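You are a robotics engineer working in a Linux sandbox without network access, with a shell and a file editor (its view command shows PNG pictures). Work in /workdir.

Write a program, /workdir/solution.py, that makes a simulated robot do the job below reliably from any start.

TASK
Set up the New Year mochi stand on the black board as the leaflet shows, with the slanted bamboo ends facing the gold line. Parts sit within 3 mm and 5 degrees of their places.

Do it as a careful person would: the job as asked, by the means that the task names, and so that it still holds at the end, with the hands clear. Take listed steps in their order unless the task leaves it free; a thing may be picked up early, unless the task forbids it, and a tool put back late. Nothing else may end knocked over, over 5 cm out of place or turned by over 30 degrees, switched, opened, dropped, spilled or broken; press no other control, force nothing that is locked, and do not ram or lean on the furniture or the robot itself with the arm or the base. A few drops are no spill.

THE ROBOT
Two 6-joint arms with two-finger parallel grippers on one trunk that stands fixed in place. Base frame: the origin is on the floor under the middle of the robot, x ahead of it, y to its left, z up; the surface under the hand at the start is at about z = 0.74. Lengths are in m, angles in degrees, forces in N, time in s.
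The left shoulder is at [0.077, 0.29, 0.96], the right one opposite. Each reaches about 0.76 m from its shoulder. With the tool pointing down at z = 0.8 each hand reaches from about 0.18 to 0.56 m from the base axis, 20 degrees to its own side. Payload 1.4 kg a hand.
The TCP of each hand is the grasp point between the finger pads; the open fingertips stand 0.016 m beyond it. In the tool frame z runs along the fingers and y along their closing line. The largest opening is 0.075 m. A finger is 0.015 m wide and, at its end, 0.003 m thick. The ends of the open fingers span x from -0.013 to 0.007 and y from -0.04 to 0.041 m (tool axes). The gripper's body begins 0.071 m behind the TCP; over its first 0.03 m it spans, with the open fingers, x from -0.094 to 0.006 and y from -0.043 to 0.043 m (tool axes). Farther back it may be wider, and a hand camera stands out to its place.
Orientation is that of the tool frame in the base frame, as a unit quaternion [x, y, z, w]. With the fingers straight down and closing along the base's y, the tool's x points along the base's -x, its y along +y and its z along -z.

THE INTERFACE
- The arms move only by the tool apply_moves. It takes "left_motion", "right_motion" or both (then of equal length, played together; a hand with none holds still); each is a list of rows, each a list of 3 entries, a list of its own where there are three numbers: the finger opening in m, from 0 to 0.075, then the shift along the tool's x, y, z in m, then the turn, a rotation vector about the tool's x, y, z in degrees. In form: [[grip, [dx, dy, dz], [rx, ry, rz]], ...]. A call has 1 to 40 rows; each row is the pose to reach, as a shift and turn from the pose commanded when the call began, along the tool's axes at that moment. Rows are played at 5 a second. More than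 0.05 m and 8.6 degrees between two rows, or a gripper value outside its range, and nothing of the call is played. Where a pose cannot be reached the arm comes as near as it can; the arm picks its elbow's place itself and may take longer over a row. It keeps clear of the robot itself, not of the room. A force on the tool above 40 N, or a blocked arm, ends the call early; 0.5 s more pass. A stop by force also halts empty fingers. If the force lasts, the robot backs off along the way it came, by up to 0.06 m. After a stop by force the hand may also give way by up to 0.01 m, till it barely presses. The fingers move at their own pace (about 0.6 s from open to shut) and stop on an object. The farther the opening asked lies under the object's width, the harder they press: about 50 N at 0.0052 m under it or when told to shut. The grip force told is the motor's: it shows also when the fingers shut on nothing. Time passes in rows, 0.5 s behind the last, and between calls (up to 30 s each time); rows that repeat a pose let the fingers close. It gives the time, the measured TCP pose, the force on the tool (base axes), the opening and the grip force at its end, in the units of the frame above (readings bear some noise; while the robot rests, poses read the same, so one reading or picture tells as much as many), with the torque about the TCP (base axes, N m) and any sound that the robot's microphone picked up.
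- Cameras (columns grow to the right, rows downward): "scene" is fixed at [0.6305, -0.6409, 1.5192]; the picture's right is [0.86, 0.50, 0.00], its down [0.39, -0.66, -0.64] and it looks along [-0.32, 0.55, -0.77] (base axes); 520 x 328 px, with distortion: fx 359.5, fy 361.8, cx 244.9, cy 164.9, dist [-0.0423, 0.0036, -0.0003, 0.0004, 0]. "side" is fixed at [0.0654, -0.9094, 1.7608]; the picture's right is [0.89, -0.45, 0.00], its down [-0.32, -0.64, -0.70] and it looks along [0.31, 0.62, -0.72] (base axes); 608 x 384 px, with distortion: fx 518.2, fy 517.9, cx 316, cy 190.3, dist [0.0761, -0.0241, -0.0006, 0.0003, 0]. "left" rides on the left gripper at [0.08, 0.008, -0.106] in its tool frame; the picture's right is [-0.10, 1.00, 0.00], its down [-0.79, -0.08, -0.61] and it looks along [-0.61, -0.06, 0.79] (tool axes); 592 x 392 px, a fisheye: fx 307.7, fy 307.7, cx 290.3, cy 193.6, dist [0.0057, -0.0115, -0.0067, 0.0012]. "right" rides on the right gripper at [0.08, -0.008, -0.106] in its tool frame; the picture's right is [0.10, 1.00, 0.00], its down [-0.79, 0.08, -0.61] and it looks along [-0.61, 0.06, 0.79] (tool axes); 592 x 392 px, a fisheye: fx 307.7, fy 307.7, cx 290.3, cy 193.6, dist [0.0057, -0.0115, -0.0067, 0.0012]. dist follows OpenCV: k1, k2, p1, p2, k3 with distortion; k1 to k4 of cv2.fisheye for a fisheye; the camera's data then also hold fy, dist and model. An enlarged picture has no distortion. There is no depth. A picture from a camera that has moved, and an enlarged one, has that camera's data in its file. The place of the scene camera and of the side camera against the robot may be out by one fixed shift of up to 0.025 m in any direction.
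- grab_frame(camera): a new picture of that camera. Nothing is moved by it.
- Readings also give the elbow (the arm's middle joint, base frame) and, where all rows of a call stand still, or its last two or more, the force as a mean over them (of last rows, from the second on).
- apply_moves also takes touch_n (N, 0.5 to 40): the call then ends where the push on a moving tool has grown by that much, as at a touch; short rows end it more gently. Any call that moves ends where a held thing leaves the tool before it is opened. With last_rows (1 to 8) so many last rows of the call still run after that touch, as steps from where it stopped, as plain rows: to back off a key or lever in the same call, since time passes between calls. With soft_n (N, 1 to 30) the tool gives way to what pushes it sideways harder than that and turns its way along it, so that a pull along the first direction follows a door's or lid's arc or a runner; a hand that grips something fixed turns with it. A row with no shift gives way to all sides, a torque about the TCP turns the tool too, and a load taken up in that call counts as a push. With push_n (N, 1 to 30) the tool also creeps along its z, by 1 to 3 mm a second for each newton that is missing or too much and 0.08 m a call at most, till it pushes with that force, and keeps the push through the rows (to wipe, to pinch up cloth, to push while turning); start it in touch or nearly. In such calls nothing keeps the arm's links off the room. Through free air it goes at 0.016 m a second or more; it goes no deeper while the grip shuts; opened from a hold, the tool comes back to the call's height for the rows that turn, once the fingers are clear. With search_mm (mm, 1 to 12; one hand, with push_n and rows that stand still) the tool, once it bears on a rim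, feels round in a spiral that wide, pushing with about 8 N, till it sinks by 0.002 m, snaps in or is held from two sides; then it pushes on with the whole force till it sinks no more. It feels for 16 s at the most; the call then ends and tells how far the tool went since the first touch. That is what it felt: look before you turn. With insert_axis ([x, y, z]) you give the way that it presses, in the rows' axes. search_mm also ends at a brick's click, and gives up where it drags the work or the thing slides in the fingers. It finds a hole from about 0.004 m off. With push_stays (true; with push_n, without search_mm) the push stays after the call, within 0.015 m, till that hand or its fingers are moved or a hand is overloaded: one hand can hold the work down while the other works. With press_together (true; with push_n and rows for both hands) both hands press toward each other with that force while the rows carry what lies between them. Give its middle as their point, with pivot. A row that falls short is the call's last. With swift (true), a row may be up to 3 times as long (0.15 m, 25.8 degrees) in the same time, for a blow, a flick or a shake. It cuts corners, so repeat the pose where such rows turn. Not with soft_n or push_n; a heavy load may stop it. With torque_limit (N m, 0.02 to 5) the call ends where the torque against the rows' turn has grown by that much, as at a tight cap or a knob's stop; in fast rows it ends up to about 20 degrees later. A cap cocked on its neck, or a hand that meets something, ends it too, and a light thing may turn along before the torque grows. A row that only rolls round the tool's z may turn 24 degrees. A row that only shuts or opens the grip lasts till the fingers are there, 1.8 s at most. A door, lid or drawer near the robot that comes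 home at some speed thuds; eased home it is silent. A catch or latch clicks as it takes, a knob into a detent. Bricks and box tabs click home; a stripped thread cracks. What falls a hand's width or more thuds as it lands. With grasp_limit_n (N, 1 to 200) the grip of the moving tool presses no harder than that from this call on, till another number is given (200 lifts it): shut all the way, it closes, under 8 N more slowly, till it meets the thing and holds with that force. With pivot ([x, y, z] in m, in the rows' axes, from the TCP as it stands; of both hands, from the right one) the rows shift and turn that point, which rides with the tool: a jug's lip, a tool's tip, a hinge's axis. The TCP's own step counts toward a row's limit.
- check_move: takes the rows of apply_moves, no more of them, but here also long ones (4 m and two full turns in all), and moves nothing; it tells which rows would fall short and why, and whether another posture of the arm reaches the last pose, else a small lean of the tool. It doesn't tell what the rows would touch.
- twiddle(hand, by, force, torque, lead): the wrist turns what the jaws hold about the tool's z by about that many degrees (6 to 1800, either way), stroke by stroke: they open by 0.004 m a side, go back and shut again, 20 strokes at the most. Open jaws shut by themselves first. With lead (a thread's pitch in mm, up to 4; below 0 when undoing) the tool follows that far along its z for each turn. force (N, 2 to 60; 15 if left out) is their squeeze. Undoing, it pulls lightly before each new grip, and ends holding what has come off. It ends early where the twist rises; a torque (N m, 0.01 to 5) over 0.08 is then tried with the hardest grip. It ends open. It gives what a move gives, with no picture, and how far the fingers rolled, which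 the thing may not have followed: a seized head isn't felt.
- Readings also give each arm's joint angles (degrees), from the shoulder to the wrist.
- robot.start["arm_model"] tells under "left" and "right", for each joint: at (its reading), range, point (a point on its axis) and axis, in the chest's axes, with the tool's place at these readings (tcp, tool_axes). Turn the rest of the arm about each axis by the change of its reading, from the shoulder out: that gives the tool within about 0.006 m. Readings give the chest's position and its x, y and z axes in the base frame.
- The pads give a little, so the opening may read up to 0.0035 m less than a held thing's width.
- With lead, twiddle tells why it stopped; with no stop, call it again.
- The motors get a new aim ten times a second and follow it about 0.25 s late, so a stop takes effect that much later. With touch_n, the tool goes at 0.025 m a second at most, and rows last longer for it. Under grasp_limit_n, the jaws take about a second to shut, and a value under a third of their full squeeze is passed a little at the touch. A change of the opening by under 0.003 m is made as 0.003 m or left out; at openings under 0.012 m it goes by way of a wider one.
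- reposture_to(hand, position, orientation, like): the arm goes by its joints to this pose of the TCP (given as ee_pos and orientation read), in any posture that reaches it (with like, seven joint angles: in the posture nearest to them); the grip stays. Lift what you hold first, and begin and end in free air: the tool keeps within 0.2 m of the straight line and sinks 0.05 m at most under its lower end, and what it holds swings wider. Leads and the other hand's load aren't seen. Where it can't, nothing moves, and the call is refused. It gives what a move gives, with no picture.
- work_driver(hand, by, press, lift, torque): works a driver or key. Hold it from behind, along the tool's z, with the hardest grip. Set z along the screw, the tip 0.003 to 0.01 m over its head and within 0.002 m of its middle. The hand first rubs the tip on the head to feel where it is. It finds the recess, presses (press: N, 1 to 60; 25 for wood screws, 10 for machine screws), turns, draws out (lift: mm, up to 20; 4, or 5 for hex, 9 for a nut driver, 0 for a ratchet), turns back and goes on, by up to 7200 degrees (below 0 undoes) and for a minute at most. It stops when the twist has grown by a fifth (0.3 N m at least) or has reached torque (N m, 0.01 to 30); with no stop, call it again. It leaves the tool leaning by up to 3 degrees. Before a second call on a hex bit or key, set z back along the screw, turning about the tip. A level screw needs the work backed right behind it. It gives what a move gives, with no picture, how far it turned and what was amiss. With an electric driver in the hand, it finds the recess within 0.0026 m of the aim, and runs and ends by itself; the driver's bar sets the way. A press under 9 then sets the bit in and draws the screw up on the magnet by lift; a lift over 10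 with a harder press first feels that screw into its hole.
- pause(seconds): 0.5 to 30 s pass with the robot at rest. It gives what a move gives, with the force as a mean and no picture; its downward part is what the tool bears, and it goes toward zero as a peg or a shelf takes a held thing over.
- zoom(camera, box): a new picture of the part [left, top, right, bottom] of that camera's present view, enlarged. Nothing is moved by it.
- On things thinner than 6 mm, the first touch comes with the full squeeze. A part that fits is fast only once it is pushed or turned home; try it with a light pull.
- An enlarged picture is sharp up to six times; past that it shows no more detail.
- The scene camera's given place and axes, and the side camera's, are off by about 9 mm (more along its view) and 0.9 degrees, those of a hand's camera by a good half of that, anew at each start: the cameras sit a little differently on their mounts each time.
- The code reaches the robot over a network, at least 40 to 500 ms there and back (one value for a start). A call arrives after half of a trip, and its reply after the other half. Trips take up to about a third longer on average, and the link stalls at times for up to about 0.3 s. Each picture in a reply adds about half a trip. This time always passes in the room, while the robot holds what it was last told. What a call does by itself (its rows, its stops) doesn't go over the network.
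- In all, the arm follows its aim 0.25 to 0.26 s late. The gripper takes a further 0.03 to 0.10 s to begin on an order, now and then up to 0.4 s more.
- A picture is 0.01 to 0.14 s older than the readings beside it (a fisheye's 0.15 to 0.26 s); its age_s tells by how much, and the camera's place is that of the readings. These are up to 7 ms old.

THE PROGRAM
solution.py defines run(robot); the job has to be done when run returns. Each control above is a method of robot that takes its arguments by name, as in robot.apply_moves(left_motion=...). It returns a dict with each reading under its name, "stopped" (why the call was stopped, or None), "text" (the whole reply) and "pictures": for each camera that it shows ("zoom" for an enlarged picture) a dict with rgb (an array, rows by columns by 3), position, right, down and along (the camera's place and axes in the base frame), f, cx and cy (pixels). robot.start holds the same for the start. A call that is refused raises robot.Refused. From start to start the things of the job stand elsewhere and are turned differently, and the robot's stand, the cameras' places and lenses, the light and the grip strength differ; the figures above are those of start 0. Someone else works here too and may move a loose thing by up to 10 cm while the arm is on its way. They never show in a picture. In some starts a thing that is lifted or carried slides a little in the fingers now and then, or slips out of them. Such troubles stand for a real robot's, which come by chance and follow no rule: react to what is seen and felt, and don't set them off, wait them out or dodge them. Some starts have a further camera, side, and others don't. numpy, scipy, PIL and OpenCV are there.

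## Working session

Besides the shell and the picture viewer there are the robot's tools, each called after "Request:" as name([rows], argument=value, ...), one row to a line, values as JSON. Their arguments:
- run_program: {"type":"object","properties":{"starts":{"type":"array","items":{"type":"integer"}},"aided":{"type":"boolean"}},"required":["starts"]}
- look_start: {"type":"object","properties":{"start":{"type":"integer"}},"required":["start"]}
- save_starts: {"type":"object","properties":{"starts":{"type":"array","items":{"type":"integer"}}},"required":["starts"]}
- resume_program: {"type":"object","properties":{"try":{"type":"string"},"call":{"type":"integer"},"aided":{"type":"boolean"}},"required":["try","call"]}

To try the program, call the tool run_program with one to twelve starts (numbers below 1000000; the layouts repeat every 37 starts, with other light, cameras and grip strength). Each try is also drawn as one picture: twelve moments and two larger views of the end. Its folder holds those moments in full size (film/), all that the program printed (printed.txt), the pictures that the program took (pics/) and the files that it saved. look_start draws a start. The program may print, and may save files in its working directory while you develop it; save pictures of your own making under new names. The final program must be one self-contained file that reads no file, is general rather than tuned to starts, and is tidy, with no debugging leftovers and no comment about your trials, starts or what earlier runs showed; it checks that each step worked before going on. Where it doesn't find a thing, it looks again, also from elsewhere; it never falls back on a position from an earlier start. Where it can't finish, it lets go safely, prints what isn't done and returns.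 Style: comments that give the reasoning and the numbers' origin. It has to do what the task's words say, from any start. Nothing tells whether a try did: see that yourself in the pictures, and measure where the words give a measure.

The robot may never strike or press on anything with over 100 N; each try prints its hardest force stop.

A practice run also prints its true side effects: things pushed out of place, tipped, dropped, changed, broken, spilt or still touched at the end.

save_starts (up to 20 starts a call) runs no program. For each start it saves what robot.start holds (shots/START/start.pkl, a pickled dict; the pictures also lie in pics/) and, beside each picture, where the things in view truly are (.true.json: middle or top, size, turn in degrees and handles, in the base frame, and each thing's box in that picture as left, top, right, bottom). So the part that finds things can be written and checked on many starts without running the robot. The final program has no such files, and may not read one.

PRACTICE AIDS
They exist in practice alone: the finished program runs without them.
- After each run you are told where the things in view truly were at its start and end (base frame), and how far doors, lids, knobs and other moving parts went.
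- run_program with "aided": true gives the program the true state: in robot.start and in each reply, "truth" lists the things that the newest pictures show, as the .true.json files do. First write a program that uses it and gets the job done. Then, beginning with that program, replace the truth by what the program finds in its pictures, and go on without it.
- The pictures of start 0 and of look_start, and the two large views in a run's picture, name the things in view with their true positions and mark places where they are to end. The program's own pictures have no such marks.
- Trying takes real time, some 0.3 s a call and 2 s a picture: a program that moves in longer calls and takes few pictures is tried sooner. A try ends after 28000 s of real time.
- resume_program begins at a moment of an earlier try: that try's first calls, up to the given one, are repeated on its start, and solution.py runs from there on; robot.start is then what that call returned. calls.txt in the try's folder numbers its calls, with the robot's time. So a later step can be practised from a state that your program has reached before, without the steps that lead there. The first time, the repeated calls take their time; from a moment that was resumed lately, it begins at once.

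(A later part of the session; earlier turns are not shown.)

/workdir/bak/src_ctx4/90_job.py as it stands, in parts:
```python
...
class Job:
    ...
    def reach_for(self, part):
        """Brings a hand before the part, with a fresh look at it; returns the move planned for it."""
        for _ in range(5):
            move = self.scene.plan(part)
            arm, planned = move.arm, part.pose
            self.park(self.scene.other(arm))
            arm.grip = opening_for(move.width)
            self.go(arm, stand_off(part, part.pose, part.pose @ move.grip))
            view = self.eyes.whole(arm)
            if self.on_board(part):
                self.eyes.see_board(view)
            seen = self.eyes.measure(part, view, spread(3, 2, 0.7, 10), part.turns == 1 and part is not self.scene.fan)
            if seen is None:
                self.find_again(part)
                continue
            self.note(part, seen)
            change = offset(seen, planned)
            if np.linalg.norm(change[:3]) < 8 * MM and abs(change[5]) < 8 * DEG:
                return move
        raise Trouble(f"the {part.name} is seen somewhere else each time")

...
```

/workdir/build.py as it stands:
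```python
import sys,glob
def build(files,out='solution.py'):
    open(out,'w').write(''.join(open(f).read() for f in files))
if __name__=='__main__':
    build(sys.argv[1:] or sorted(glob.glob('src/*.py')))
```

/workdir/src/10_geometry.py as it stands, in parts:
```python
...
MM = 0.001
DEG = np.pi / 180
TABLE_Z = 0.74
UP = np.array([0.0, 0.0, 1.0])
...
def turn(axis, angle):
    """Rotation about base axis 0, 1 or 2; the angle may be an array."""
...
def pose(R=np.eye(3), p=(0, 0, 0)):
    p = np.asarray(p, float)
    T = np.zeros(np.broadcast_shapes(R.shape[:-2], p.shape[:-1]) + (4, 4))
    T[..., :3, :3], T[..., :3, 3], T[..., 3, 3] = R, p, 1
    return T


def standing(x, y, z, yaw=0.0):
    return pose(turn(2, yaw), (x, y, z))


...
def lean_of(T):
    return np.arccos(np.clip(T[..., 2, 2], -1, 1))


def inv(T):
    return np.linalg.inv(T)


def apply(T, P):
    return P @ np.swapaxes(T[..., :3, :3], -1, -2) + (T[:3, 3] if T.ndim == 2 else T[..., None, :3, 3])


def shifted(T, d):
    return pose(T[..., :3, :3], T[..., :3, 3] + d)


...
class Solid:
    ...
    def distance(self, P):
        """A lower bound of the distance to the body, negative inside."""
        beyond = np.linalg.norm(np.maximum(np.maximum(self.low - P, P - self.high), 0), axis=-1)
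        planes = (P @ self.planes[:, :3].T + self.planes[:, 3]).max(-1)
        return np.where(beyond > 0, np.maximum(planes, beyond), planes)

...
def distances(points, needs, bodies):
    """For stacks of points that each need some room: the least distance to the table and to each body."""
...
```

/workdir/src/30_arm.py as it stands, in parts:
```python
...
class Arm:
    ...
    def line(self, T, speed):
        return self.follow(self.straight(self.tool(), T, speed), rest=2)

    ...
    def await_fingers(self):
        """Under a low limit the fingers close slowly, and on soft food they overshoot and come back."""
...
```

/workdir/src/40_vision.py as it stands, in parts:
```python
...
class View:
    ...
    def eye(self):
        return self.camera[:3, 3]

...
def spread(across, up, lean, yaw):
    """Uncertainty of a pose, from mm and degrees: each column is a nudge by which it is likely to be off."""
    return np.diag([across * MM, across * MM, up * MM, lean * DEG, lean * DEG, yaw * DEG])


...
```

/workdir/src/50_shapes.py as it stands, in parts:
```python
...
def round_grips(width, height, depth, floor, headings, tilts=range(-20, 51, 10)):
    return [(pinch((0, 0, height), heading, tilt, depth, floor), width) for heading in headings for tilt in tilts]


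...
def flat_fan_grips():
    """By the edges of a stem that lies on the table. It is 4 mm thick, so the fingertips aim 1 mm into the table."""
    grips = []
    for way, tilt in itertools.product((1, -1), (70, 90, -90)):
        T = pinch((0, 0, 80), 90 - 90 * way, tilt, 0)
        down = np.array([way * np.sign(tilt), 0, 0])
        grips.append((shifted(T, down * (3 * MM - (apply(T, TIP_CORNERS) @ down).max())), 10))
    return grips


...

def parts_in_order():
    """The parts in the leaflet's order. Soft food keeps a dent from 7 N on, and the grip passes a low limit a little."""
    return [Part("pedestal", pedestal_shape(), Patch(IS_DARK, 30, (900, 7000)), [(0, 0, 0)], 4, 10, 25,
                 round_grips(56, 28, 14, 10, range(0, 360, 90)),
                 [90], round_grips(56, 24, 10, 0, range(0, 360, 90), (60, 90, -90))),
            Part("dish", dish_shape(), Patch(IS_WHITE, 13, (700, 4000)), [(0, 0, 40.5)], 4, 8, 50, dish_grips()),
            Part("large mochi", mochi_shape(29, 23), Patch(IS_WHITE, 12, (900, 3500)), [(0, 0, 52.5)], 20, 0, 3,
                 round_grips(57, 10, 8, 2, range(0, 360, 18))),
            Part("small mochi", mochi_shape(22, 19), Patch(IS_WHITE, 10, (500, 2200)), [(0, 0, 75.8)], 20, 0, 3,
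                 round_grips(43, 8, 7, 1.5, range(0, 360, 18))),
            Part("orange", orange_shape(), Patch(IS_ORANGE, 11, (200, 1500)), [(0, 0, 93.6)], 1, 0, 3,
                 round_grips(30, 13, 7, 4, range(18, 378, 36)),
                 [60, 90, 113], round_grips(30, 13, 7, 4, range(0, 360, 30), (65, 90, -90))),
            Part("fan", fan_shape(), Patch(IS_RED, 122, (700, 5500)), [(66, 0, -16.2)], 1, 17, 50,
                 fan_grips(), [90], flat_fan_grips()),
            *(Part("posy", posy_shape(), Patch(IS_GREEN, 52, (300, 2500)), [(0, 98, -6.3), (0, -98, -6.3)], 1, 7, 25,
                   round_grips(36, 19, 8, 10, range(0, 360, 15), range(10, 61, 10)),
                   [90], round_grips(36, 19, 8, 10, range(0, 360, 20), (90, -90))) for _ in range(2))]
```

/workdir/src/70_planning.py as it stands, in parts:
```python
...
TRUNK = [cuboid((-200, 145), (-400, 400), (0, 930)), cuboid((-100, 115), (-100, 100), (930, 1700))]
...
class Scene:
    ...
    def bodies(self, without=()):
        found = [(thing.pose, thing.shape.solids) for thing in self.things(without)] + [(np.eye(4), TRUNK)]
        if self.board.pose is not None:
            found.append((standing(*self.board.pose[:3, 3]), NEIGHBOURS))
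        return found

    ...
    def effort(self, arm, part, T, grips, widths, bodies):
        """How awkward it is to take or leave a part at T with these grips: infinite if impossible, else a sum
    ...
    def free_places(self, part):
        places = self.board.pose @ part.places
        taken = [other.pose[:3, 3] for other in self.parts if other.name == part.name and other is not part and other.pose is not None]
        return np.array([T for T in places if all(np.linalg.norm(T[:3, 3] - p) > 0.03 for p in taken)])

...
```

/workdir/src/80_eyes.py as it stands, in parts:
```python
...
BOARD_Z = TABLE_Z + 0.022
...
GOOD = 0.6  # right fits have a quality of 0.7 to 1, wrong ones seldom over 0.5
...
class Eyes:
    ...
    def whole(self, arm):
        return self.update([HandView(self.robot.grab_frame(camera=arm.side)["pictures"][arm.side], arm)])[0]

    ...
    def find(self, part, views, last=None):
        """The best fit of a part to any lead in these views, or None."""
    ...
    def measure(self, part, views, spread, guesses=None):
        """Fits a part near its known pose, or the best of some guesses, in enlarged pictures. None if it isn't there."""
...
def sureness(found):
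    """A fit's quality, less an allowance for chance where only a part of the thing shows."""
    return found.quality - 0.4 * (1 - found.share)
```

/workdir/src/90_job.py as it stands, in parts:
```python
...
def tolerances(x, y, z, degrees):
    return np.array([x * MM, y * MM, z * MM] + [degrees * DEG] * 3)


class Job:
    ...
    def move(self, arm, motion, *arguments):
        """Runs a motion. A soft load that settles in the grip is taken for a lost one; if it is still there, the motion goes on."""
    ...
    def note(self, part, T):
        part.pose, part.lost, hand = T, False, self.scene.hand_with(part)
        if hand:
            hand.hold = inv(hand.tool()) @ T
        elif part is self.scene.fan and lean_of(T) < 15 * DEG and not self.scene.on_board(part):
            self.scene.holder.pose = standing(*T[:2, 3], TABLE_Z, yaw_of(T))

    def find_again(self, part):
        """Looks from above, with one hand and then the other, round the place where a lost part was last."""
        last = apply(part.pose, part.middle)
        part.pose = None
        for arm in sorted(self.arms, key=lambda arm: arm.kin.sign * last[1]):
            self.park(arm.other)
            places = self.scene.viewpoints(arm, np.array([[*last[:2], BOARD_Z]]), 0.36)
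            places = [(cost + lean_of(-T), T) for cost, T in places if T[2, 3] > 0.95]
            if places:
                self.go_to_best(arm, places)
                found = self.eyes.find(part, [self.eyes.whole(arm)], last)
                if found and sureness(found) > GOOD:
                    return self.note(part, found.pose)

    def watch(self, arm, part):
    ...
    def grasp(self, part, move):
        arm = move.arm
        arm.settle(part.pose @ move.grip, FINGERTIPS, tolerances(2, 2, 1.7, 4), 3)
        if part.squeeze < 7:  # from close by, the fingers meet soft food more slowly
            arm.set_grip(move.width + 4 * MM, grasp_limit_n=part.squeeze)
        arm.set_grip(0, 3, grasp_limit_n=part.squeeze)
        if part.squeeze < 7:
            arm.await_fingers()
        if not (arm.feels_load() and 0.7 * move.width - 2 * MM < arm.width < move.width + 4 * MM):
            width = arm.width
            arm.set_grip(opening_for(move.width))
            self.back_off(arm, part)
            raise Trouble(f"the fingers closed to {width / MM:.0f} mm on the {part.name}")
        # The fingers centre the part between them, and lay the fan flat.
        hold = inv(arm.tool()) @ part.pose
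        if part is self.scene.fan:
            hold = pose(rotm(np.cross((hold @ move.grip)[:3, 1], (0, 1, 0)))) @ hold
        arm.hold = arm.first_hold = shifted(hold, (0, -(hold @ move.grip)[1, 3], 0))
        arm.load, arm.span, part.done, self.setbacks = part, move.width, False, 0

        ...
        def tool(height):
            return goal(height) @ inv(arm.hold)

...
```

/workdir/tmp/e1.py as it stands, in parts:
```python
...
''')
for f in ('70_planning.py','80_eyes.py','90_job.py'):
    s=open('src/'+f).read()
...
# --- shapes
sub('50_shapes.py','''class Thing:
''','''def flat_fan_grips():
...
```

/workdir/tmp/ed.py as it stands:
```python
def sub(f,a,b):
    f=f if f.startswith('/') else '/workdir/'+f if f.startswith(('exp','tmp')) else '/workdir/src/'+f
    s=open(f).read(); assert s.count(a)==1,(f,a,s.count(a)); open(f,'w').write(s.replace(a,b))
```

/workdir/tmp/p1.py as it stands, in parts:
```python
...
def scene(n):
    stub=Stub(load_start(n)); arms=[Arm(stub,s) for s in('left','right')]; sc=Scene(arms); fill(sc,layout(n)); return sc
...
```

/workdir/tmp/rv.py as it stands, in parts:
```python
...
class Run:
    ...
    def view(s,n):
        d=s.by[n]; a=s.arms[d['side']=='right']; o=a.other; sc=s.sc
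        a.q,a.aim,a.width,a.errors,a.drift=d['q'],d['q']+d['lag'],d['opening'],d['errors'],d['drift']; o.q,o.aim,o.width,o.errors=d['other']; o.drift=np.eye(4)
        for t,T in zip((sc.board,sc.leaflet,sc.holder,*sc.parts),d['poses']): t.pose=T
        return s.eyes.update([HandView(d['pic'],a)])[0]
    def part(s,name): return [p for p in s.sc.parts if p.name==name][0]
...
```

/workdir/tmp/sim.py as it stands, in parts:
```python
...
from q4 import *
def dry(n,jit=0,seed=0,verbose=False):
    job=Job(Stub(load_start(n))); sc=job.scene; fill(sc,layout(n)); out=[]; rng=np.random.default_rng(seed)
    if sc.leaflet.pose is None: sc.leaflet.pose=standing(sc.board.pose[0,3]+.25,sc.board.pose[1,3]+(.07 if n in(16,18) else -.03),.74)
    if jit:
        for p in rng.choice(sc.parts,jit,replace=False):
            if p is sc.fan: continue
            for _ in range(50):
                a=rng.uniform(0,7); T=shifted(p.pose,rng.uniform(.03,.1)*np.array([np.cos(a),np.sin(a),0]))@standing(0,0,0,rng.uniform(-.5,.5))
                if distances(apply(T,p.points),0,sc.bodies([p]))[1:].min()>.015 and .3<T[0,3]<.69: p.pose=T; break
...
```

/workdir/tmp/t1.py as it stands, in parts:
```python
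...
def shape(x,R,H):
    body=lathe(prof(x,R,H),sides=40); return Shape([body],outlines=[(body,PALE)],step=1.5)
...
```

```bash
cd /workdir && mkdir -p bak/src_ctx8 && cp src/*.py bak/src_ctx8/ && export PYTHONPATH=$PYTHONPATH:/workdir/tmp && python3 - <<'E'
from ed import sub
sub('90_job.py','''        if part.squeeze < 7:
            arm.await_fingers()
''','''        if part.squeeze < 7:
            arm.await_fingers()
        for _ in range(3):  # a mochi gives by 4.5 mm or more; fingertips that rub on the table stall before that
            if "mochi" in part.name and arm.width > move.width - 3.5 * MM:
                arm.line(shifted(arm.tool(), MM * UP), 0.004)
                arm.await_fingers()
''')
sub('90_job.py','''tolerances(2, 2, 1.7, 4), 3)
        if part.squeeze''','''tolerances(2.5, 2.5, 1.7, 4), 2)
        if part.squeeze''')
sub('90_job.py','''                found = self.eyes.find(part, [self.eyes.whole(arm)], last)
                if found and sureness(found) > GOOD:
                    return self.note(part, found.pose)
''','''                view = self.eyes.whole(arm)
                found = self.eyes.find(part, [view], last)
                if found and sureness(found) > GOOD:
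                    part.pose = found.pose
                    if part.name == "orange":  # only enlarged does its leaf tell which way up it is
                        seen = self.eyes.measure(part, [view], spread(2, 2, 7, 10), part.tumbled(found.pose))
                    return self.note(part, found.pose if seen is None else seen)
'''.replace("                    part.pose = found.pose\n","                    part.pose, seen = found.pose, None\n"))
sub('50_shapes.py','''

def parts_in_order():''','''
    def tumbled(self, T):
        """All the ways to rest with the middle where it is at T."""
        rests = np.vstack([self.rests(lean) for lean in (0, *self.leans)])
        return shifted(rests, apply(T, self.middle) - apply(rests, self.middle))


def parts_in_order():''')
E
sed -n 1,183p src/10_geometry.py | grep -n -A8 "^def apply\|^def shifted\|^def near"
```

```text
86:def apply(T, P):
87-    return P @ np.swapaxes(T[..., :3, :3], -1, -2) + (T[:3, 3] if T.ndim == 2 else T[..., None, :3, 3])
88-
89-
90:def shifted(T, d):
91-    return pose(T[..., :3, :3], T[..., :3, 3] + d)
92-
93-
94-def nudged(T, d):
95-    """T moved by d[:3] and turned about its own origin by d[3:], both in the outer frame's axes."""
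96-    return pose(rotm(d[..., 3:]) @ T[..., :3, :3], T[..., :3, 3] + d[..., :3])
97-
98-
--
106:def near(A, B, mm, degrees):
107-    d = offset(A, B)
108-    return np.linalg.norm(d[:3]) < mm * MM and np.linalg.norm(d[3:]) < degrees * DEG
109-
110-
111-class Solid:
112-    """A convex body, kept as its bounding planes, for lines of sight and for clearance."""
113-
114-    def __init__(self, points):
```

```bash
cd /workdir && export PYTHONPATH=$PYTHONPATH:/workdir/tmp && python3 - <<'E'
from ed import sub
sub('50_shapes.py','''        return shifted(rests, apply(T, self.middle) - apply(rests, self.middle))''','''        return shifted(rests, ((T - rests) @ pose(p=self.middle))[:, :3, 3])''')
E
cat > tmp/o4.py <<'E'
from rv import *
R=Run('022_start5'); v=R.view(149); p=R.part('orange')
T=standing(.555,-.263,.74)@pose(turn(1,90*DEG)); print(apply(p.tumbled(T)[100],p.middle),apply(T,p.middle),len(p.tumbled(T)))
from p1 import scene
sc=scene(5); p=sc.parts[6]; bodies=[(np.eye(4),TRUNK)]
for tilt in (50,60,70,90,110,-70,-90,-110,-130):
    g=round_grips(36,19,8,10,range(0,360,20),(tilt,)); G=np.array([x for x,_ in g]); row=[]
    for x,y in (.4,-.2),(.5,-.25),(.57,-.25),(.62,-.2),(.6,-.35):
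        ok=0
        for T in standing(x,y,.74)@p.rests(90)[::len(p.rests(90))//12]:
            ok+=np.isfinite(sc.effort(sc.arms[1],p,T,G,.036,bodies)).any()
        row.append(int(ok))
    print(tilt,row,len(p.rests(90)))
E
python3 tmp/o4.py
```

```text
[ 0.568 -0.263  0.74 ] [ 0.568 -0.263  0.74 ] 408
50 [4, 3, 2, 1, 1] 144
60 [7, 5, 4, 2, 3] 144
70 [8, 7, 5, 3, 4] 144
90 [8, 8, 8, 6, 6] 144
110 [8, 7, 7, 7, 7] 144
-70 [8, 8, 7, 6, 7] 144
-90 [8, 9, 5, 4, 5] 144
-110 [9, 6, 4, 2, 4] 144
-130 [6, 3, 2, 0, 2] 144/workdir/src/70_planning.py:56: RuntimeWarning: divide by zero encountered in divide
  return shifted(tool, way * (rise / way[..., 2])[..., None])
/workdir/src/70_planning.py:56: RuntimeWarning: invalid value encountered in multiply
  return shifted(tool, way * (rise / way[..., 2])[..., None])
/workdir/src/30_arm.py:72: RuntimeWarning: invalid value encountered in matmul
  return self.kin.inverse(inv(self.drift @ self.stand(self.errors)) @ T)
```

```bash
cd /workdir && export PYTHONPATH=$PYTHONPATH:/workdir/tmp && python3 - <<'E'
from ed import sub
sub('50_shapes.py','range(0, 360, 90), (60, 90, -90))','range(0, 360, 90), (60, 88, 110, -70))')
sub('50_shapes.py','range(0, 360, 30), (65, 90, -90))','range(0, 360, 30), (65, 88, 125, -70, -100))')
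sub('50_shapes.py','range(0, 360, 20), (90, -90))','range(0, 360, 20), (88, 110, -70))')
sub('50_shapes.py','(70, 90, -90)):','(70, 88, 110, -70)):')
sub('tmp/sim.py','def dry(n,jit=0,seed=0,verbose=False):','def dry(n,jit=0,seed=0,prep=None):')
sub('tmp/sim.py',"    lim={","    if prep: out.append(prep(job,rng))\n    lim={")
E
cat > tmp/fall.py <<'E'
# offline: a part has fallen over somewhere on its way
from sim import *
def prep(k):
    def f(job,rng):
        sc=job.scene; p=sc.parts[k]
        for o in sc.parts[:k]: o.pose=min(sc.free_places(o),key=lambda T:np.linalg.norm(T[:3,3]-o.pose[:3,3])); o.done=True
        goal=min(sc.free_places(p),key=lambda T:np.linalg.norm(T[:3,3]-p.pose[:3,3])); a=p.pose[:3,3]
        for _ in range(500):
            xy=a+(goal[:3,3]-a)*rng.uniform(0,1)**2+rng.normal(0,.03,3); R=p.rests(rng.choice(p.leans)); R=R[rng.integers(len(R))]
            for z in TABLE_Z,BOARD_Z:
                T=standing(*xy[:2],z,rng.uniform(0,7))@R; d=distances(apply(T,p.points)+MM*UP,0,sc.bodies([p]))
                on=sc.board.shape.solids[0].distance(apply(inv(sc.board.pose),apply(T,p.points))*(1,1,0)).max()<1e-6
                if d.min()>0 and (z==TABLE_Z or on): break
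            else: continue
            p.pose=T; break
        for o in sc.parts[k+1:]: o.done=False
        ins=job.advance
        job.advance=lambda: p.done or ins()
        return '%s (%.2f %.2f %.2f) axis %d lean %d board (%.2f %.2f)'%(p.name,*T[:3,3],np.arctan2(T[1,2],T[0,2])/DEG,lean_of(T)/DEG,*sc.board.pose[:2,3])
    return f
if __name__=='__main__':
    for k in map(int,sys.argv[1].split(',')):
        for n in range(int(sys.argv[2]),int(sys.argv[3])):
            job=dry(n%20,0,n,prep(k)); print('   RESULT',k,n,job.scene.parts[k].done,flush=True)
E
nohup python3 tmp/fall.py 6,5,4,0 0 20 > tmp/fall.txt 2>&1 &
python3 build.py src/*.py exp/hook.py
```

```text
(no output)
```

Request:
run_program(starts=[0,2,3,5,8,9,16,18], aided=true)

```text
start 0: the program ran to its end; ended at 629 s after 396 calls; force stops 0; side effects: none; picture: runs/023_start0/film.png
truly, at the start (base frame, m): wooden pedestal middle [0.487, 0.238, 0.764], turned 9.0 degrees; offering dish middle [0.378, 0.134, 0.753], turned -95.0 degrees; large round mochi middle [0.344, -0.281, 0.751], turned -64.0 degrees; small round mochi middle [0.45, -0.319, 0.749], turned 103.0 degrees; little orange middle [0.328, -0.056, 0.752], turned 90.0 degrees; paper fan middle [0.547, -0.341, 0.827], turned -122.0 degrees; bamboo posy middle [0.321, 0.301, 0.791], turned -132.0 degrees; bamboo posy middle [0.347, -0.435, 0.791], turned -126.0 degrees; lacquer board middle [0.458, -0.095, 0.756], turned -90.0 degrees
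truly, at the end (base frame, m): wooden pedestal middle [0.451, -0.095, 0.786], turned -90.0 degrees; offering dish middle [0.451, -0.095, 0.815], turned -180.0 degrees; large round mochi middle [0.453, -0.094, 0.825], turned -114.0 degrees; small round mochi middle [0.452, -0.095, 0.846], turned 174.0 degrees; little orange middle [0.45, -0.095, 0.868], turned -92.0 degrees; paper fan middle [0.515, -0.095, 0.825], turned -88.0 degrees; bamboo posy middle [0.453, 0.003, 0.806], turned -91.0 degrees; bamboo posy middle [0.45, -0.192, 0.806], turned -90.0 degrees; thumb nut middle [0.352, 0.535, 0.749], turned 90.0 degrees; thumb nut middle [0.352, 0.615, 0.749], turned 90.0 degrees; wooden pusher middle [0.442, 0.515, 0.768], turned 90.0 degrees; wooden pusher middle [0.442, 0.6, 0.768], turned 90.0 degrees; teacup lid middle [0.32, -0.74, 0.755], turned 90.0 degrees; wooden pusher middle [0.522, 0.565, 0.768], turned 90.0 degrees; blue teacup middle [0.29, -0.85, 0.773], turned 90.0 degrees; wooden saucer middle [0.42, -0.83, 0.748], turned 90.0 degrees
The mochi stand is set up.

start 2: the program ran to its end; ended at 740 s after 419 calls; force stops 0; side effects: none; picture: runs/023_start2/film.png
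truly, at the start (base frame, m): wooden pedestal middle [0.414, 0.216, 0.764], turned 93.0 degrees; offering dish middle [0.543, 0.242, 0.753], turned 86.0 degrees; large round mochi middle [0.354, -0.107, 0.751], turned -61.0 degrees; small round mochi middle [0.388, -0.354, 0.749], turned 46.0 degrees; little orange middle [0.363, 0.053, 0.752], turned -117.0 degrees; paper fan middle [0.526, -0.325, 0.827], turned -96.0 degrees; bamboo posy middle [0.5, 0.365, 0.791], turned 110.0 degrees; bamboo posy middle [0.467, -0.446, 0.791], turned 104.0 degrees; stone holder middle [0.528, -0.325, 0.757], turned -96.0 degrees; teacup lid middle [0.37, -0.69, 0.755], turned 90.0 degrees; lacquer board middle [0.508, -0.045, 0.756], turned -90.0 degrees; thumb nut middle [0.402, 0.585, 0.749], turned 90.0 degrees; wooden pusher middle [0.492, 0.565, 0.768], turned 90.0 degrees; blue teacup middle [0.34, -0.8, 0.773], turned 90.0 degrees
truly, at the end (base frame, m): wooden pedestal middle [0.502, -0.045, 0.786], turned -180.0 degrees; offering dish middle [0.503, -0.045, 0.815], turned 0.0 degrees; large round mochi middle [0.504, -0.046, 0.825], turned -155.0 degrees; small round mochi middle [0.502, -0.046, 0.846], turned 156.0 degrees; little orange middle [0.502, -0.045, 0.868], turned -90.0 degrees; paper fan middle [0.568, -0.045, 0.825], turned -88.0 degrees; bamboo posy middle [0.502, 0.054, 0.806], turned -93.0 degrees; bamboo posy middle [0.503, -0.142, 0.806], turned -90.0 degrees; thumb nut middle [0.402, 0.585, 0.749], turned 90.0 degrees; teacup lid middle [0.37, -0.69, 0.755], turned 90.0 degrees; thumb nut middle [0.402, 0.665, 0.749], turned 90.0 degrees; wooden pusher middle [0.492, 0.565, 0.768], turned 90.0 degrees; blue teacup middle [0.34, -0.8, 0.773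], turned 90.0 degrees; wooden pusher middle [0.492, 0.65, 0.768], turned 90.0 degrees; wooden pusher middle [0.572, 0.615, 0.768], turned 90.0 degrees; wooden saucer middle [0.47, -0.78, 0.748], turned 90.0 degrees
The mochi stand is set up.

start 3: the program ran to its end; ended at 580 s after 353 calls; force stops 0; side effects: none; picture: runs/023_start3/film.png
truly, at the start (base frame, m): wooden pedestal middle [0.399, 0.427, 0.764], turned 128.0 degrees; offering dish middle [0.565, 0.303, 0.753], turned -111.0 degrees; large round mochi middle [0.35, -0.227, 0.751], turned 178.0 degrees; small round mochi middle [0.606, -0.316, 0.749], turned 107.0 degrees; little orange middle [0.314, 0.037, 0.752], turned -41.0 degrees; paper fan middle [0.493, -0.302, 0.827], turned -117.0 degrees; bamboo posy middle [0.389, 0.219, 0.791], turned -6.0 degrees; bamboo posy middle [0.316, -0.107, 0.791], turned 9.0 degrees; lacquer board middle [0.458, 0.005, 0.756], turned -90.0 degrees; stone holder middle [0.494, -0.303, 0.757], turned -117.0 degrees; wooden pusher middle [0.442, 0.615, 0.768], turned 90.0 degrees; thumb nut middle [0.352, 0.635, 0.749], turned 90.0 degrees
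truly, at the end (base frame, m): wooden pedestal middle [0.452, 0.005, 0.786], turned 90.0 degrees; offering dish middle [0.453, 0.005, 0.815], turned -90.0 degrees; large round mochi middle [0.452, 0.004, 0.825], turned 163.0 degrees; small round mochi middle [0.452, 0.004, 0.846], turned 106.0 degrees; little orange middle [0.452, 0.005, 0.868], turned -89.0 degrees; paper fan middle [0.518, 0.005, 0.825], turned -91.0 degrees; bamboo posy middle [0.453, 0.103, 0.806], turned -89.0 degrees; bamboo posy middle [0.453, -0.093, 0.806], turned -89.0 degrees; teacup lid middle [0.32, -0.64, 0.755], turned 90.0 degrees; thumb nut middle [0.352, 0.635, 0.749], turned 90.0 degrees; blue teacup middle [0.29, -0.75, 0.773], turned 90.0 degrees; wooden pusher middle [0.442, 0.615, 0.768], turned 90.0 degrees; thumb nut middle [0.352, 0.715, 0.749], turned 90.0 degrees; wooden pusher middle [0.442, 0.7, 0.768], turned 90.0 degrees; wooden saucer middle [0.42, -0.73, 0.748], turned 90.0 degrees; wooden pusher middle [0.522, 0.665, 0.768], turned 90.0 degrees
The mochi stand is set up.

start 5: the program ran to its end; ended at 631 s after 302 calls; force stops 0; side effects: none; picture: runs/023_start5/film.png
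truly, at the start (base frame, m): wooden pedestal middle [0.417, 0.002, 0.764], turned 52.0 degrees; offering dish middle [0.597, 0.229, 0.753], turned 51.0 degrees; large round mochi middle [0.454, -0.361, 0.751], turned 30.0 degrees; small round mochi middle [0.562, -0.477, 0.749], turned -130.0 degrees; little orange middle [0.459, -0.281, 0.752], turned 52.0 degrees; paper fan middle [0.696, -0.369, 0.827], turned -104.0 degrees; bamboo posy middle [0.482, 0.144, 0.791], turned -139.0 degrees; bamboo posy middle [0.598, -0.304, 0.791], turned 64.0 degrees; thumb nut middle [0.452, 0.535, 0.749], turned 90.0 degrees; lacquer board middle [0.558, -0.095, 0.756], turned -90.0 degrees; wooden pusher middle [0.542, 0.515, 0.768], turned 90.0 degrees; thumb nut middle [0.452, 0.615, 0.749], turned 90.0 degrees; wooden pusher middle [0.542, 0.6, 0.768], turned 90.0 degrees; wooden pusher middle [0.622, 0.565, 0.768], turned 90.0 degrees; stone holder middle [0.698, -0.369, 0.757], turned -104.0 degrees
truly, at the end (base frame, m): wooden pedestal middle [0.552, -0.095, 0.786], turned 0.0 degrees; offering dish middle [0.552, -0.095, 0.815], turned 90.0 degrees; large round mochi middle [0.553, -0.095, 0.825], turned -21.0 degrees; small round mochi middle [0.554, -0.095, 0.846], turned -73.0 degrees; little orange middle [0.554, -0.095, 0.868], turned -89.0 degrees; paper fan middle [0.699, -0.37, 0.827], turned -105.0 degrees; bamboo posy middle [0.482, 0.144, 0.791], turned -139.0 degrees; bamboo posy middle [0.598, -0.304, 0.791], turned 64.0 degrees; thumb nut middle [0.452, 0.615, 0.749], turned 90.0 degrees; teacup lid middle [0.42, -0.74, 0.755], turned 90.0 degrees; blue teacup middle [0.39, -0.85, 0.773], turned 90.0 degrees; wooden pusher middle [0.622, 0.565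, 0.768], turned 90.0 degrees
not in its place: fan, posy, posy; not finished: the fan isn't where it was

start 8: the program ran to its end; ended at 534 s after 297 calls; force stops 0; side effects: none; picture: runs/023_start8/film.png
truly, at the start (base frame, m): wooden pedestal middle [0.319, 0.114, 0.764], turned -100.0 degrees; offering dish middle [0.408, 0.253, 0.753], turned -31.0 degrees; large round mochi middle [0.575, -0.459, 0.751], turned 112.0 degrees; small round mochi middle [0.353, -0.506, 0.749], turned -24.0 degrees; little orange middle [0.419, -0.272, 0.752], turned -72.0 degrees; paper fan middle [0.491, -0.342, 0.827], turned -108.0 degrees; bamboo posy middle [0.567, 0.289, 0.791], turned 54.0 degrees; bamboo posy middle [0.334, -0.288, 0.791], turned 126.0 degrees; stone holder middle [0.493, -0.342, 0.757], turned -108.0 degrees; lacquer board middle [0.458, -0.095, 0.756], turned -90.0 degrees; mochi stand leaflet middle [0.722, -0.059, 0.873], turned -92.0 degrees
truly, at the end (base frame, m): wooden pedestal middle [0.452, -0.095, 0.786], turned -180.0 degrees; offering dish middle [0.452, -0.095, 0.815], turned -180.0 degrees; large round mochi middle [0.451, -0.095, 0.825], turned -169.0 degrees; small round mochi middle [0.45, -0.095, 0.846], turned -5.0 degrees; little orange middle [0.45, -0.096, 0.868], turned -92.0 degrees; paper fan middle [0.518, -0.095, 0.825], turned -90.0 degrees; bamboo posy middle [0.452, 0.003, 0.806], turned -89.0 degrees; bamboo posy middle [0.453, -0.194, 0.806], turned -91.0 degrees; thumb nut middle [0.352, 0.535, 0.749], turned 90.0 degrees; thumb nut middle [0.352, 0.615, 0.749], turned 90.0 degrees; wooden pusher middle [0.442, 0.515, 0.768], turned 90.0 degrees; wooden pusher middle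 [0.442, 0.6, 0.768], turned 90.0 degrees; teacup lid middle [0.32, -0.74, 0.755], turned 90.0 degrees; wooden pusher middle [0.522, 0.565, 0.768], turned 90.0 degrees; stone holder middle [0.493, -0.342, 0.757], turned -108.0 degrees; blue teacup middle [0.29, -0.85, 0.773], turned 90.0 degrees
The mochi stand is set up.

start 9: the program ran to its end; ended at 597 s after 388 calls; force stops 0; side effects: none; picture: runs/023_start9/film.png
truly, at the start (base frame, m): wooden pedestal middle [0.343, 0.33, 0.764], turned 171.0 degrees; offering dish middle [0.512, 0.289, 0.753], turned 136.0 degrees; large round mochi middle [0.324, 0.047, 0.751], turned 98.0 degrees; small round mochi middle [0.41, -0.329, 0.749], turned 54.0 degrees; little orange middle [0.447, -0.408, 0.752], turned -58.0 degrees; paper fan middle [0.529, -0.24, 0.827], turned -101.0 degrees; bamboo posy middle [0.319, 0.129, 0.791], turned -75.0 degrees; bamboo posy middle [0.306, -0.426, 0.791], turned 50.0 degrees; teacup lid middle [0.32, -0.69, 0.755], turned 90.0 degrees; lacquer board middle [0.458, -0.045, 0.756], turned -90.0 degrees; blue teacup middle [0.29, -0.8, 0.773], turned 90.0 degrees; stone holder middle [0.531, -0.24, 0.757], turned -101.0 degrees; wooden saucer middle [0.42, -0.78, 0.748], turned 90.0 degrees
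truly, at the end (base frame, m): wooden pedestal middle [0.452, -0.045, 0.786], turned 90.0 degrees; offering dish middle [0.453, -0.045, 0.815], turned 90.0 degrees; large round mochi middle [0.454, -0.046, 0.825], turned 44.0 degrees; small round mochi middle [0.453, -0.046, 0.846], turned 3.0 degrees; little orange middle [0.453, -0.046, 0.868], turned -91.0 degrees; paper fan middle [0.518, -0.045, 0.825], turned -90.0 degrees; bamboo posy middle [0.452, -0.142, 0.806], turned -90.0 degrees; bamboo posy middle [0.453, 0.053, 0.806], turned -89.0 degrees; thumb nut middle [0.352, 0.585, 0.749], turned 90.0 degrees; thumb nut middle [0.352, 0.665, 0.749], turned 90.0 degrees; teacup lid middle [0.32, -0.69, 0.755], turned 90.0 degrees; wooden pusher middle [0.442, 0.565, 0.768], turned 90.0 degrees; wooden pusher middle [0.442, 0.65, 0.768], turned 90.0 degrees; blue teacup middle [0.29, -0.8, 0.773], turned 90.0 degrees; wooden pusher middle [0.522, 0.615, 0.768], turned 90.0 degrees; wooden saucer middle [0.42, -0.78, 0.748], turned 90.0 degrees
The mochi stand is set up.

start 16: the program ran to its end; ended at 560 s after 361 calls; force stops 0; side effects: none; picture: runs/023_start16/film.png
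truly, at the start (base frame, m): wooden pedestal middle [0.544, 0.346, 0.764], turned 9.0 degrees; offering dish middle [0.512, 0.191, 0.753], turned 0.0 degrees; large round mochi middle [0.659, -0.239, 0.751], turned -22.0 degrees; small round mochi middle [0.417, -0.443, 0.749], turned -168.0 degrees; little orange middle [0.334, -0.06, 0.752], turned 74.0 degrees; paper fan middle [0.448, -0.237, 0.827], turned -99.0 degrees; bamboo posy middle [0.385, 0.179, 0.791], turned 142.0 degrees; bamboo posy middle [0.531, -0.297, 0.791], turned -178.0 degrees; lacquer board middle [0.458, -0.045, 0.756], turned -90.0 degrees; teacup lid middle [0.32, -0.69, 0.755], turned 90.0 degrees; stone holder middle [0.45, -0.237, 0.757], turned -99.0 degrees; blue teacup middle [0.29, -0.8, 0.773], turned 90.0 degrees; mochi stand leaflet middle [0.704, 0.033, 0.873], turned -88.0 degrees
truly, at the end (base frame, m): wooden pedestal middle [0.452, -0.045, 0.786], turned 0.0 degrees; offering dish middle [0.453, -0.045, 0.815], turned 0.0 degrees; large round mochi middle [0.453, -0.046, 0.825], turned -76.0 degrees; small round mochi middle [0.452, -0.046, 0.846], turned -95.0 degrees; little orange middle [0.451, -0.046, 0.868], turned -91.0 degrees; paper fan middle [0.519, -0.045, 0.825], turned -90.0 degrees; bamboo posy middle [0.453, 0.053, 0.806], turned -89.0 degrees; bamboo posy middle [0.452, -0.142, 0.806], turned -91.0 degrees; teacup lid middle [0.32, -0.69, 0.755], turned 90.0 degrees; wooden pusher middle [0.442, 0.565, 0.768], turned 90.0 degrees; wooden pusher middle [0.442, 0.65, 0.768], turned 90.0 degrees; blue teacup middle [0.29, -0.8, 0.773], turned 90.0 degrees; wooden pusher middle [0.522, 0.615, 0.768], turned 90.0 degrees; wooden saucer middle [0.42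, -0.78, 0.748], turned 90.0 degrees; stone holder middle [0.45, -0.237, 0.757], turned -99.0 degrees
The mochi stand is set up.

start 18: the program ran to its end; ended at 513 s after 312 calls; force stops 0; side effects: none; picture: runs/023_start18/film.png
truly, at the start (base frame, m): wooden pedestal middle [0.371, 0.17, 0.764], turned -46.0 degrees; offering dish middle [0.525, 0.334, 0.753], turned 172.0 degrees; large round mochi middle [0.389, -0.184, 0.751], turned -148.0 degrees; small round mochi middle [0.371, -0.03, 0.749], turned -134.0 degrees; little orange middle [0.353, 0.073, 0.752], turned 137.0 degrees; paper fan middle [0.502, -0.196, 0.827], turned -116.0 degrees; bamboo posy middle [0.399, 0.39, 0.791], turned -81.0 degrees; bamboo posy middle [0.686, -0.258, 0.791], turned -18.0 degrees; lacquer board middle [0.508, 0.005, 0.756], turned -90.0 degrees; stone holder middle [0.503, -0.197, 0.757], turned -116.0 degrees
truly, at the end (base frame, m): wooden pedestal middle [0.502, 0.005, 0.786], turned 0.0 degrees; offering dish middle [0.503, 0.005, 0.815], turned 90.0 degrees; large round mochi middle [0.502, 0.003, 0.825], turned 140.0 degrees; small round mochi middle [0.501, 0.005, 0.846], turned -174.0 degrees; little orange middle [0.502, 0.005, 0.868], turned -91.0 degrees; paper fan middle [0.568, 0.005, 0.825], turned -91.0 degrees; bamboo posy middle [0.503, 0.103, 0.806], turned -89.0 degrees; bamboo posy middle [0.503, -0.092, 0.806], turned -89.0 degrees; teacup lid middle [0.37, -0.64, 0.755], turned 90.0 degrees; thumb nut middle [0.402, 0.635, 0.749], turned 90.0 degrees; blue teacup middle [0.34, -0.75, 0.773], turned 90.0 degrees; thumb nut middle [0.402, 0.715, 0.749], turned 90.0 degrees; wooden pusher middle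 [0.492, 0.615, 0.768], turned 90.0 degrees; wooden pusher middle [0.492, 0.7, 0.768], turned 90.0 degrees; wooden saucer middle [0.47, -0.73, 0.748], turned 90.0 degrees
The mochi stand is set up.
```

```bash
cd /workdir; cat tmp/sumr.py; python3 tmp/sumr.py 023 | cut -c1-900
```

```text
# compact summary of a run's logs
import sys,glob,re
for d in sorted(glob.glob(f'/workdir/runs/{sys.argv[1]}_start*'),key=lambda d:int(d.split('start')[1])):
    if len(sys.argv)>2 and d.split('start')[1] not in sys.argv[2:]: continue
    out=[]; last=''
    for l in open(d+'/log.txt'):
        l=l.rstrip()
        if l.startswith('PLAN'):
            m=re.match(r'PLAN (.*) @(\d+) t\d+ (\w)\w+ cost (\S+)',l); out.append('| %s@%s%s%s'%(m.group(1)[:3],m.group(2),m.group(3),'*' if ('-22.0]' in l or 'handover' in l) else ''))
        elif 'measure' in l:
            last=l
            if 'NONE' in l: out.append('NONE')
        elif 'SEATED False' in l: out.append('unseated')
        elif 'MISPLACED' in l:
            m=re.search(r'est-truth (\S+) (\S+)',last); out.append(l.split()[-1]+('(%s,%s)'%m.groups() if m else ''))
        elif 'board False' in l: out.append('nb')
        elif '!!' in l: out.append('!'+('left' if 'left the tool' in l else l[6:90]))
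        elif l.startswith(('TROUBLE','END','NOTE')) or 'Error' in l: out.append('<'+l[:110]+'>')
    print(d.split('start')[1],' '.join(out))
0 | ped@20l <TROUBLE @81 t144 the pedestal won't go into its place> | ped@82l <TROUBLE @133 t220 the pedestal won't go into its place> | ped@134l* | ped@145r 0.23(0.7,0.1) | dis@165r 0.27(-0.1,0.2) | lar@187r 0.50(-0.7,-0.2) | sma@213r 0.67(-1.2,-0.6) | ora@235r 0.33(0.8,-0.3) | fan@255r 1.02(-0.0,0.8) <NOTE steady> 0.63(-0.2,0.4) | pos@313l 0.40(-0.8,0.2) | pos@350r 0.18(0.6,-0.6) 0.17(0.1,0.3) 0.31(-0.1,0.2) 0.58(-0.5,-0.1) 0.27(-0.2,0.1) 0.46(0.4,0.3) 0.61(0.8,0.5) 0.41(-0.9,0.4) 0.30(0.9,-0.1) <END @396 t628 cpu 45>
2 | ped@20l NONE <TROUBLE @24 t62 the pedestal isn't where it was> | ped@27l 0.33(0.7,0.7) | dis@46l 0.44(0.3,0.1) | lar@68r <TROUBLE @83 t174 the large mochi has slipped out of the fingers> | lar@86r 0.52(-0.5,0.6) | sma@119r 0.65(-0.5,-0.4) | ora@145r 0.70(0.8,1.0) | fan@170r* | fan@194l 1.09(1.2,1.0) <NOTE steady> 0.97(1.1,0.7) <NOTE steady> 0.95(0.9,0.7) | fan@279l 0.51(1.0,1.2) | pos@335l 0.60(0.6,-0.6) | pos@369r 0.35(0.0,-0.7) 0.31(0.5,0.6) 0.34(-0.0,-0.0) 0.67(-0.0,1.2) 0.59(0.4,1.5) 0.57(0.7,0.5) 0.67(1.7,1.0) 0.52(0.9,0.2) 0.49(0.4,-0.6) <END @419 t740 cpu 59>
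3 | ped@20l 0.22(0.2,-0.4) | dis@44l 0.45(0.2,-0.6) | lar@65r | lar@80r 0.95(-1.0,0.2) | lar@100l 0.52(-1.1,-0.1) | sma@127r 0.65(-1.1,-0.5) | ora@154r 0.89(-0.6,0.3) | ora@174r 0.84(-0.5,0.2) | ora@193l 1.01(-0.3,0.1) | ora@217r 0.59(-0.2,0.5) | fan@239r 0.43(-0.6,1.0) | pos@278l 0.42(0.2,0.3) | pos@302r 0.21(-0.4,0.2) 0.43(0.1,0.8) 0.50(-0.8,-0.8) 0.42(-0.4,1.5) 0.48(-0.3,1.2) 0.95(-0.1,1.5) 0.48(0.3,1.4) 0.54(0.1,1.1) 0.35(-0.0,0.4) <END @353 t580 cpu 47>
5 | ped@20r 0.33(1.0,0.2) | dis@41l 0.29(0.2,0.5) | lar@66r 0.27(-0.3,0.4) | sma@92r 0.32(-1.1,-0.2) | ora@128r 0.72(1.2,0.2) | ora@153r 0.50(-0.6,0.3) | fan@175r* NONE <TROUBLE @190 t360 the fan isn't where it was> | fan@191r* NONE NONE <TROUBLE @206 t396 the fan isn't where it was> | fan@207r* NONE <TROUBLE @215 t422 the fan isn't where it was> | fan@216r* NONE NONE <TROUBLE @231 t459 the fan isn't where it was> | fan@232r* NONE NONE <TROUBLE @247 t496 the fan isn't where it was> | fan@248r* NONE <TROUBLE @256 t521 the fan isn't where it was> <TROUBLE @297 t616 the fan won't go into its place> <END @302 t631 cpu 40>
8 | ped@20r !40 right hand out of reach, approached as far as the arm can: row 1 (row 1: the arm  0.28(0.5,0.7) | dis@43l 0.35(0.5,0.8) | lar@73r NONE <TROUBLE @77 t158 the large mochi isn't where it was> | lar@80r 0.56(0.1,-0.2) | sma@100r 0.64(0.1,0.1) | ora@125r 0.93(0.9,0.7) | ora@158r 0.58(1.8,0.7) | fan@177r 0.58(1.5,0.7) | pos@215r 0.39(-0.2,0.2) | pos@241l | pos@245l* | pos@248l 0.12(0.2,0.3) 0.29(-0.1,0.4) 0.45(-0.2,-0.3) 0.59(0.9,-0.8) 0.43(0.8,-0.3) 0.59(1.2,0.0) 0.68(1.9,-0.1) 0.70(0.6,-0.3) 0.33(0.7,-0.1) <END @297 t534 cpu 49>
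9 | ped@20l 0.14(0.2,0.4) | dis@44l 0.77(0.8,0.4) | dis@69r 0.42(0.2,0.6) | lar@93r 1.02(-0.0,-0.4) | lar@114r 0.58(-1.0,-0.4) | sma@150r NONE <TROUBLE @153 t233 the small mochi isn't where it was> | sma@156r 0.51(0.2,0.1) | ora@181r 1.03(0.5,0.2) | ora@201r 0.54(0.5,0.3) | fan@221r 0.33(0.8,-0.3) | pos@257r 0.38(-0.9,-0.5) | pos@279r* | pos@292r* | pos@300l 0.48(0.4,0.2) 0.35(0.4,0.2) 0.49(0.4,-0.5) 0.73(0.1,0.5) 0.59(0.2,0.5) 0.35(0.0,0.9) 1.09(0.8,0.6) 0.39(-0.4,0.0) 0.42(0.2,0.3) 1.09(0.8,0.7) <NOTE steady> 0.14(0.3,0.3) 0.22(0.5,0.2) 0.30(-0.2,-0.3) 0.85(0.5,0.4) 0.49(0.3,0.4) 0.41(0.2,0.8) 0.38(1.0,0.6) 0.38(-0.1,0.1) 0.43(0.2,0.5) <END @388 t597 cpu 55>
16 | ped@20l 0.32(0.9,-0.3) | dis@47l 0.34(-0.0,-0.3) | lar@70r 0.39(0.0,0.5) | sma@93r 0.46(-0.1,-0.3) | ora@114r 0.37(1.4,0.7) | fan@133r 0.87(-0.8,1.8) <NOTE steady> 0.33(0.1,0.5) | pos@187l* | pos@201l* | pos@209l 0.46(0.3,0.3) | pos@229r 0.35(-0.6,-0.2) 0.27(0.7,0.3) 0.24(-0.4,-0.4) 0.61(0.6,1.8) 0.22(0.6,0.8) 0.64(1.0,1.7) 1.11(0.8,0.8) 0.54(0.4,0.6) 0.32(0.1,-0.1) 1.29(0.1,0.4) <NOTE steady> 0.80(-0.3,0.4) | fan@300r 0.52(0.4,0.5) 0.27(0.6,0.3) 0.37(-1.0,-0.9) 0.68(0.4,2.1) 0.59(0.3,1.4) 0.61(0.9,1.6) 0.80(1.2,1.0) 0.53(0.4,0.8) 0.34(-0.1,-0.0) <END @361 t560 cpu 49>
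18 | ped@20l 0.09(0.3,-0.0) | dis@54l 0.19(-0.5,-0.0) | lar@80r 0.54(-0.5,-0.2) | sma@107l 0.47(0.2,0.2) | ora@142l 1.40(0.3,0.4) | ora@164l 0.27(-0.0,0.2) | fan@183r 0.40(0.1,0.2) | pos@223l 0.41(0.1,0.5) | pos@248r* | pos@266r 0.15(-0.7,-0.7) 0.17(0.2,0.3) 0.18(-0.5,0.3) 0.30(0.2,1.1) 0.66(0.4,0.7) 0.39(0.2,0.8) 0.40(0.6,1.0) 0.48(0.1,0.9) 0.53(0.2,0.0) <END @312 t513 cpu 41>
```

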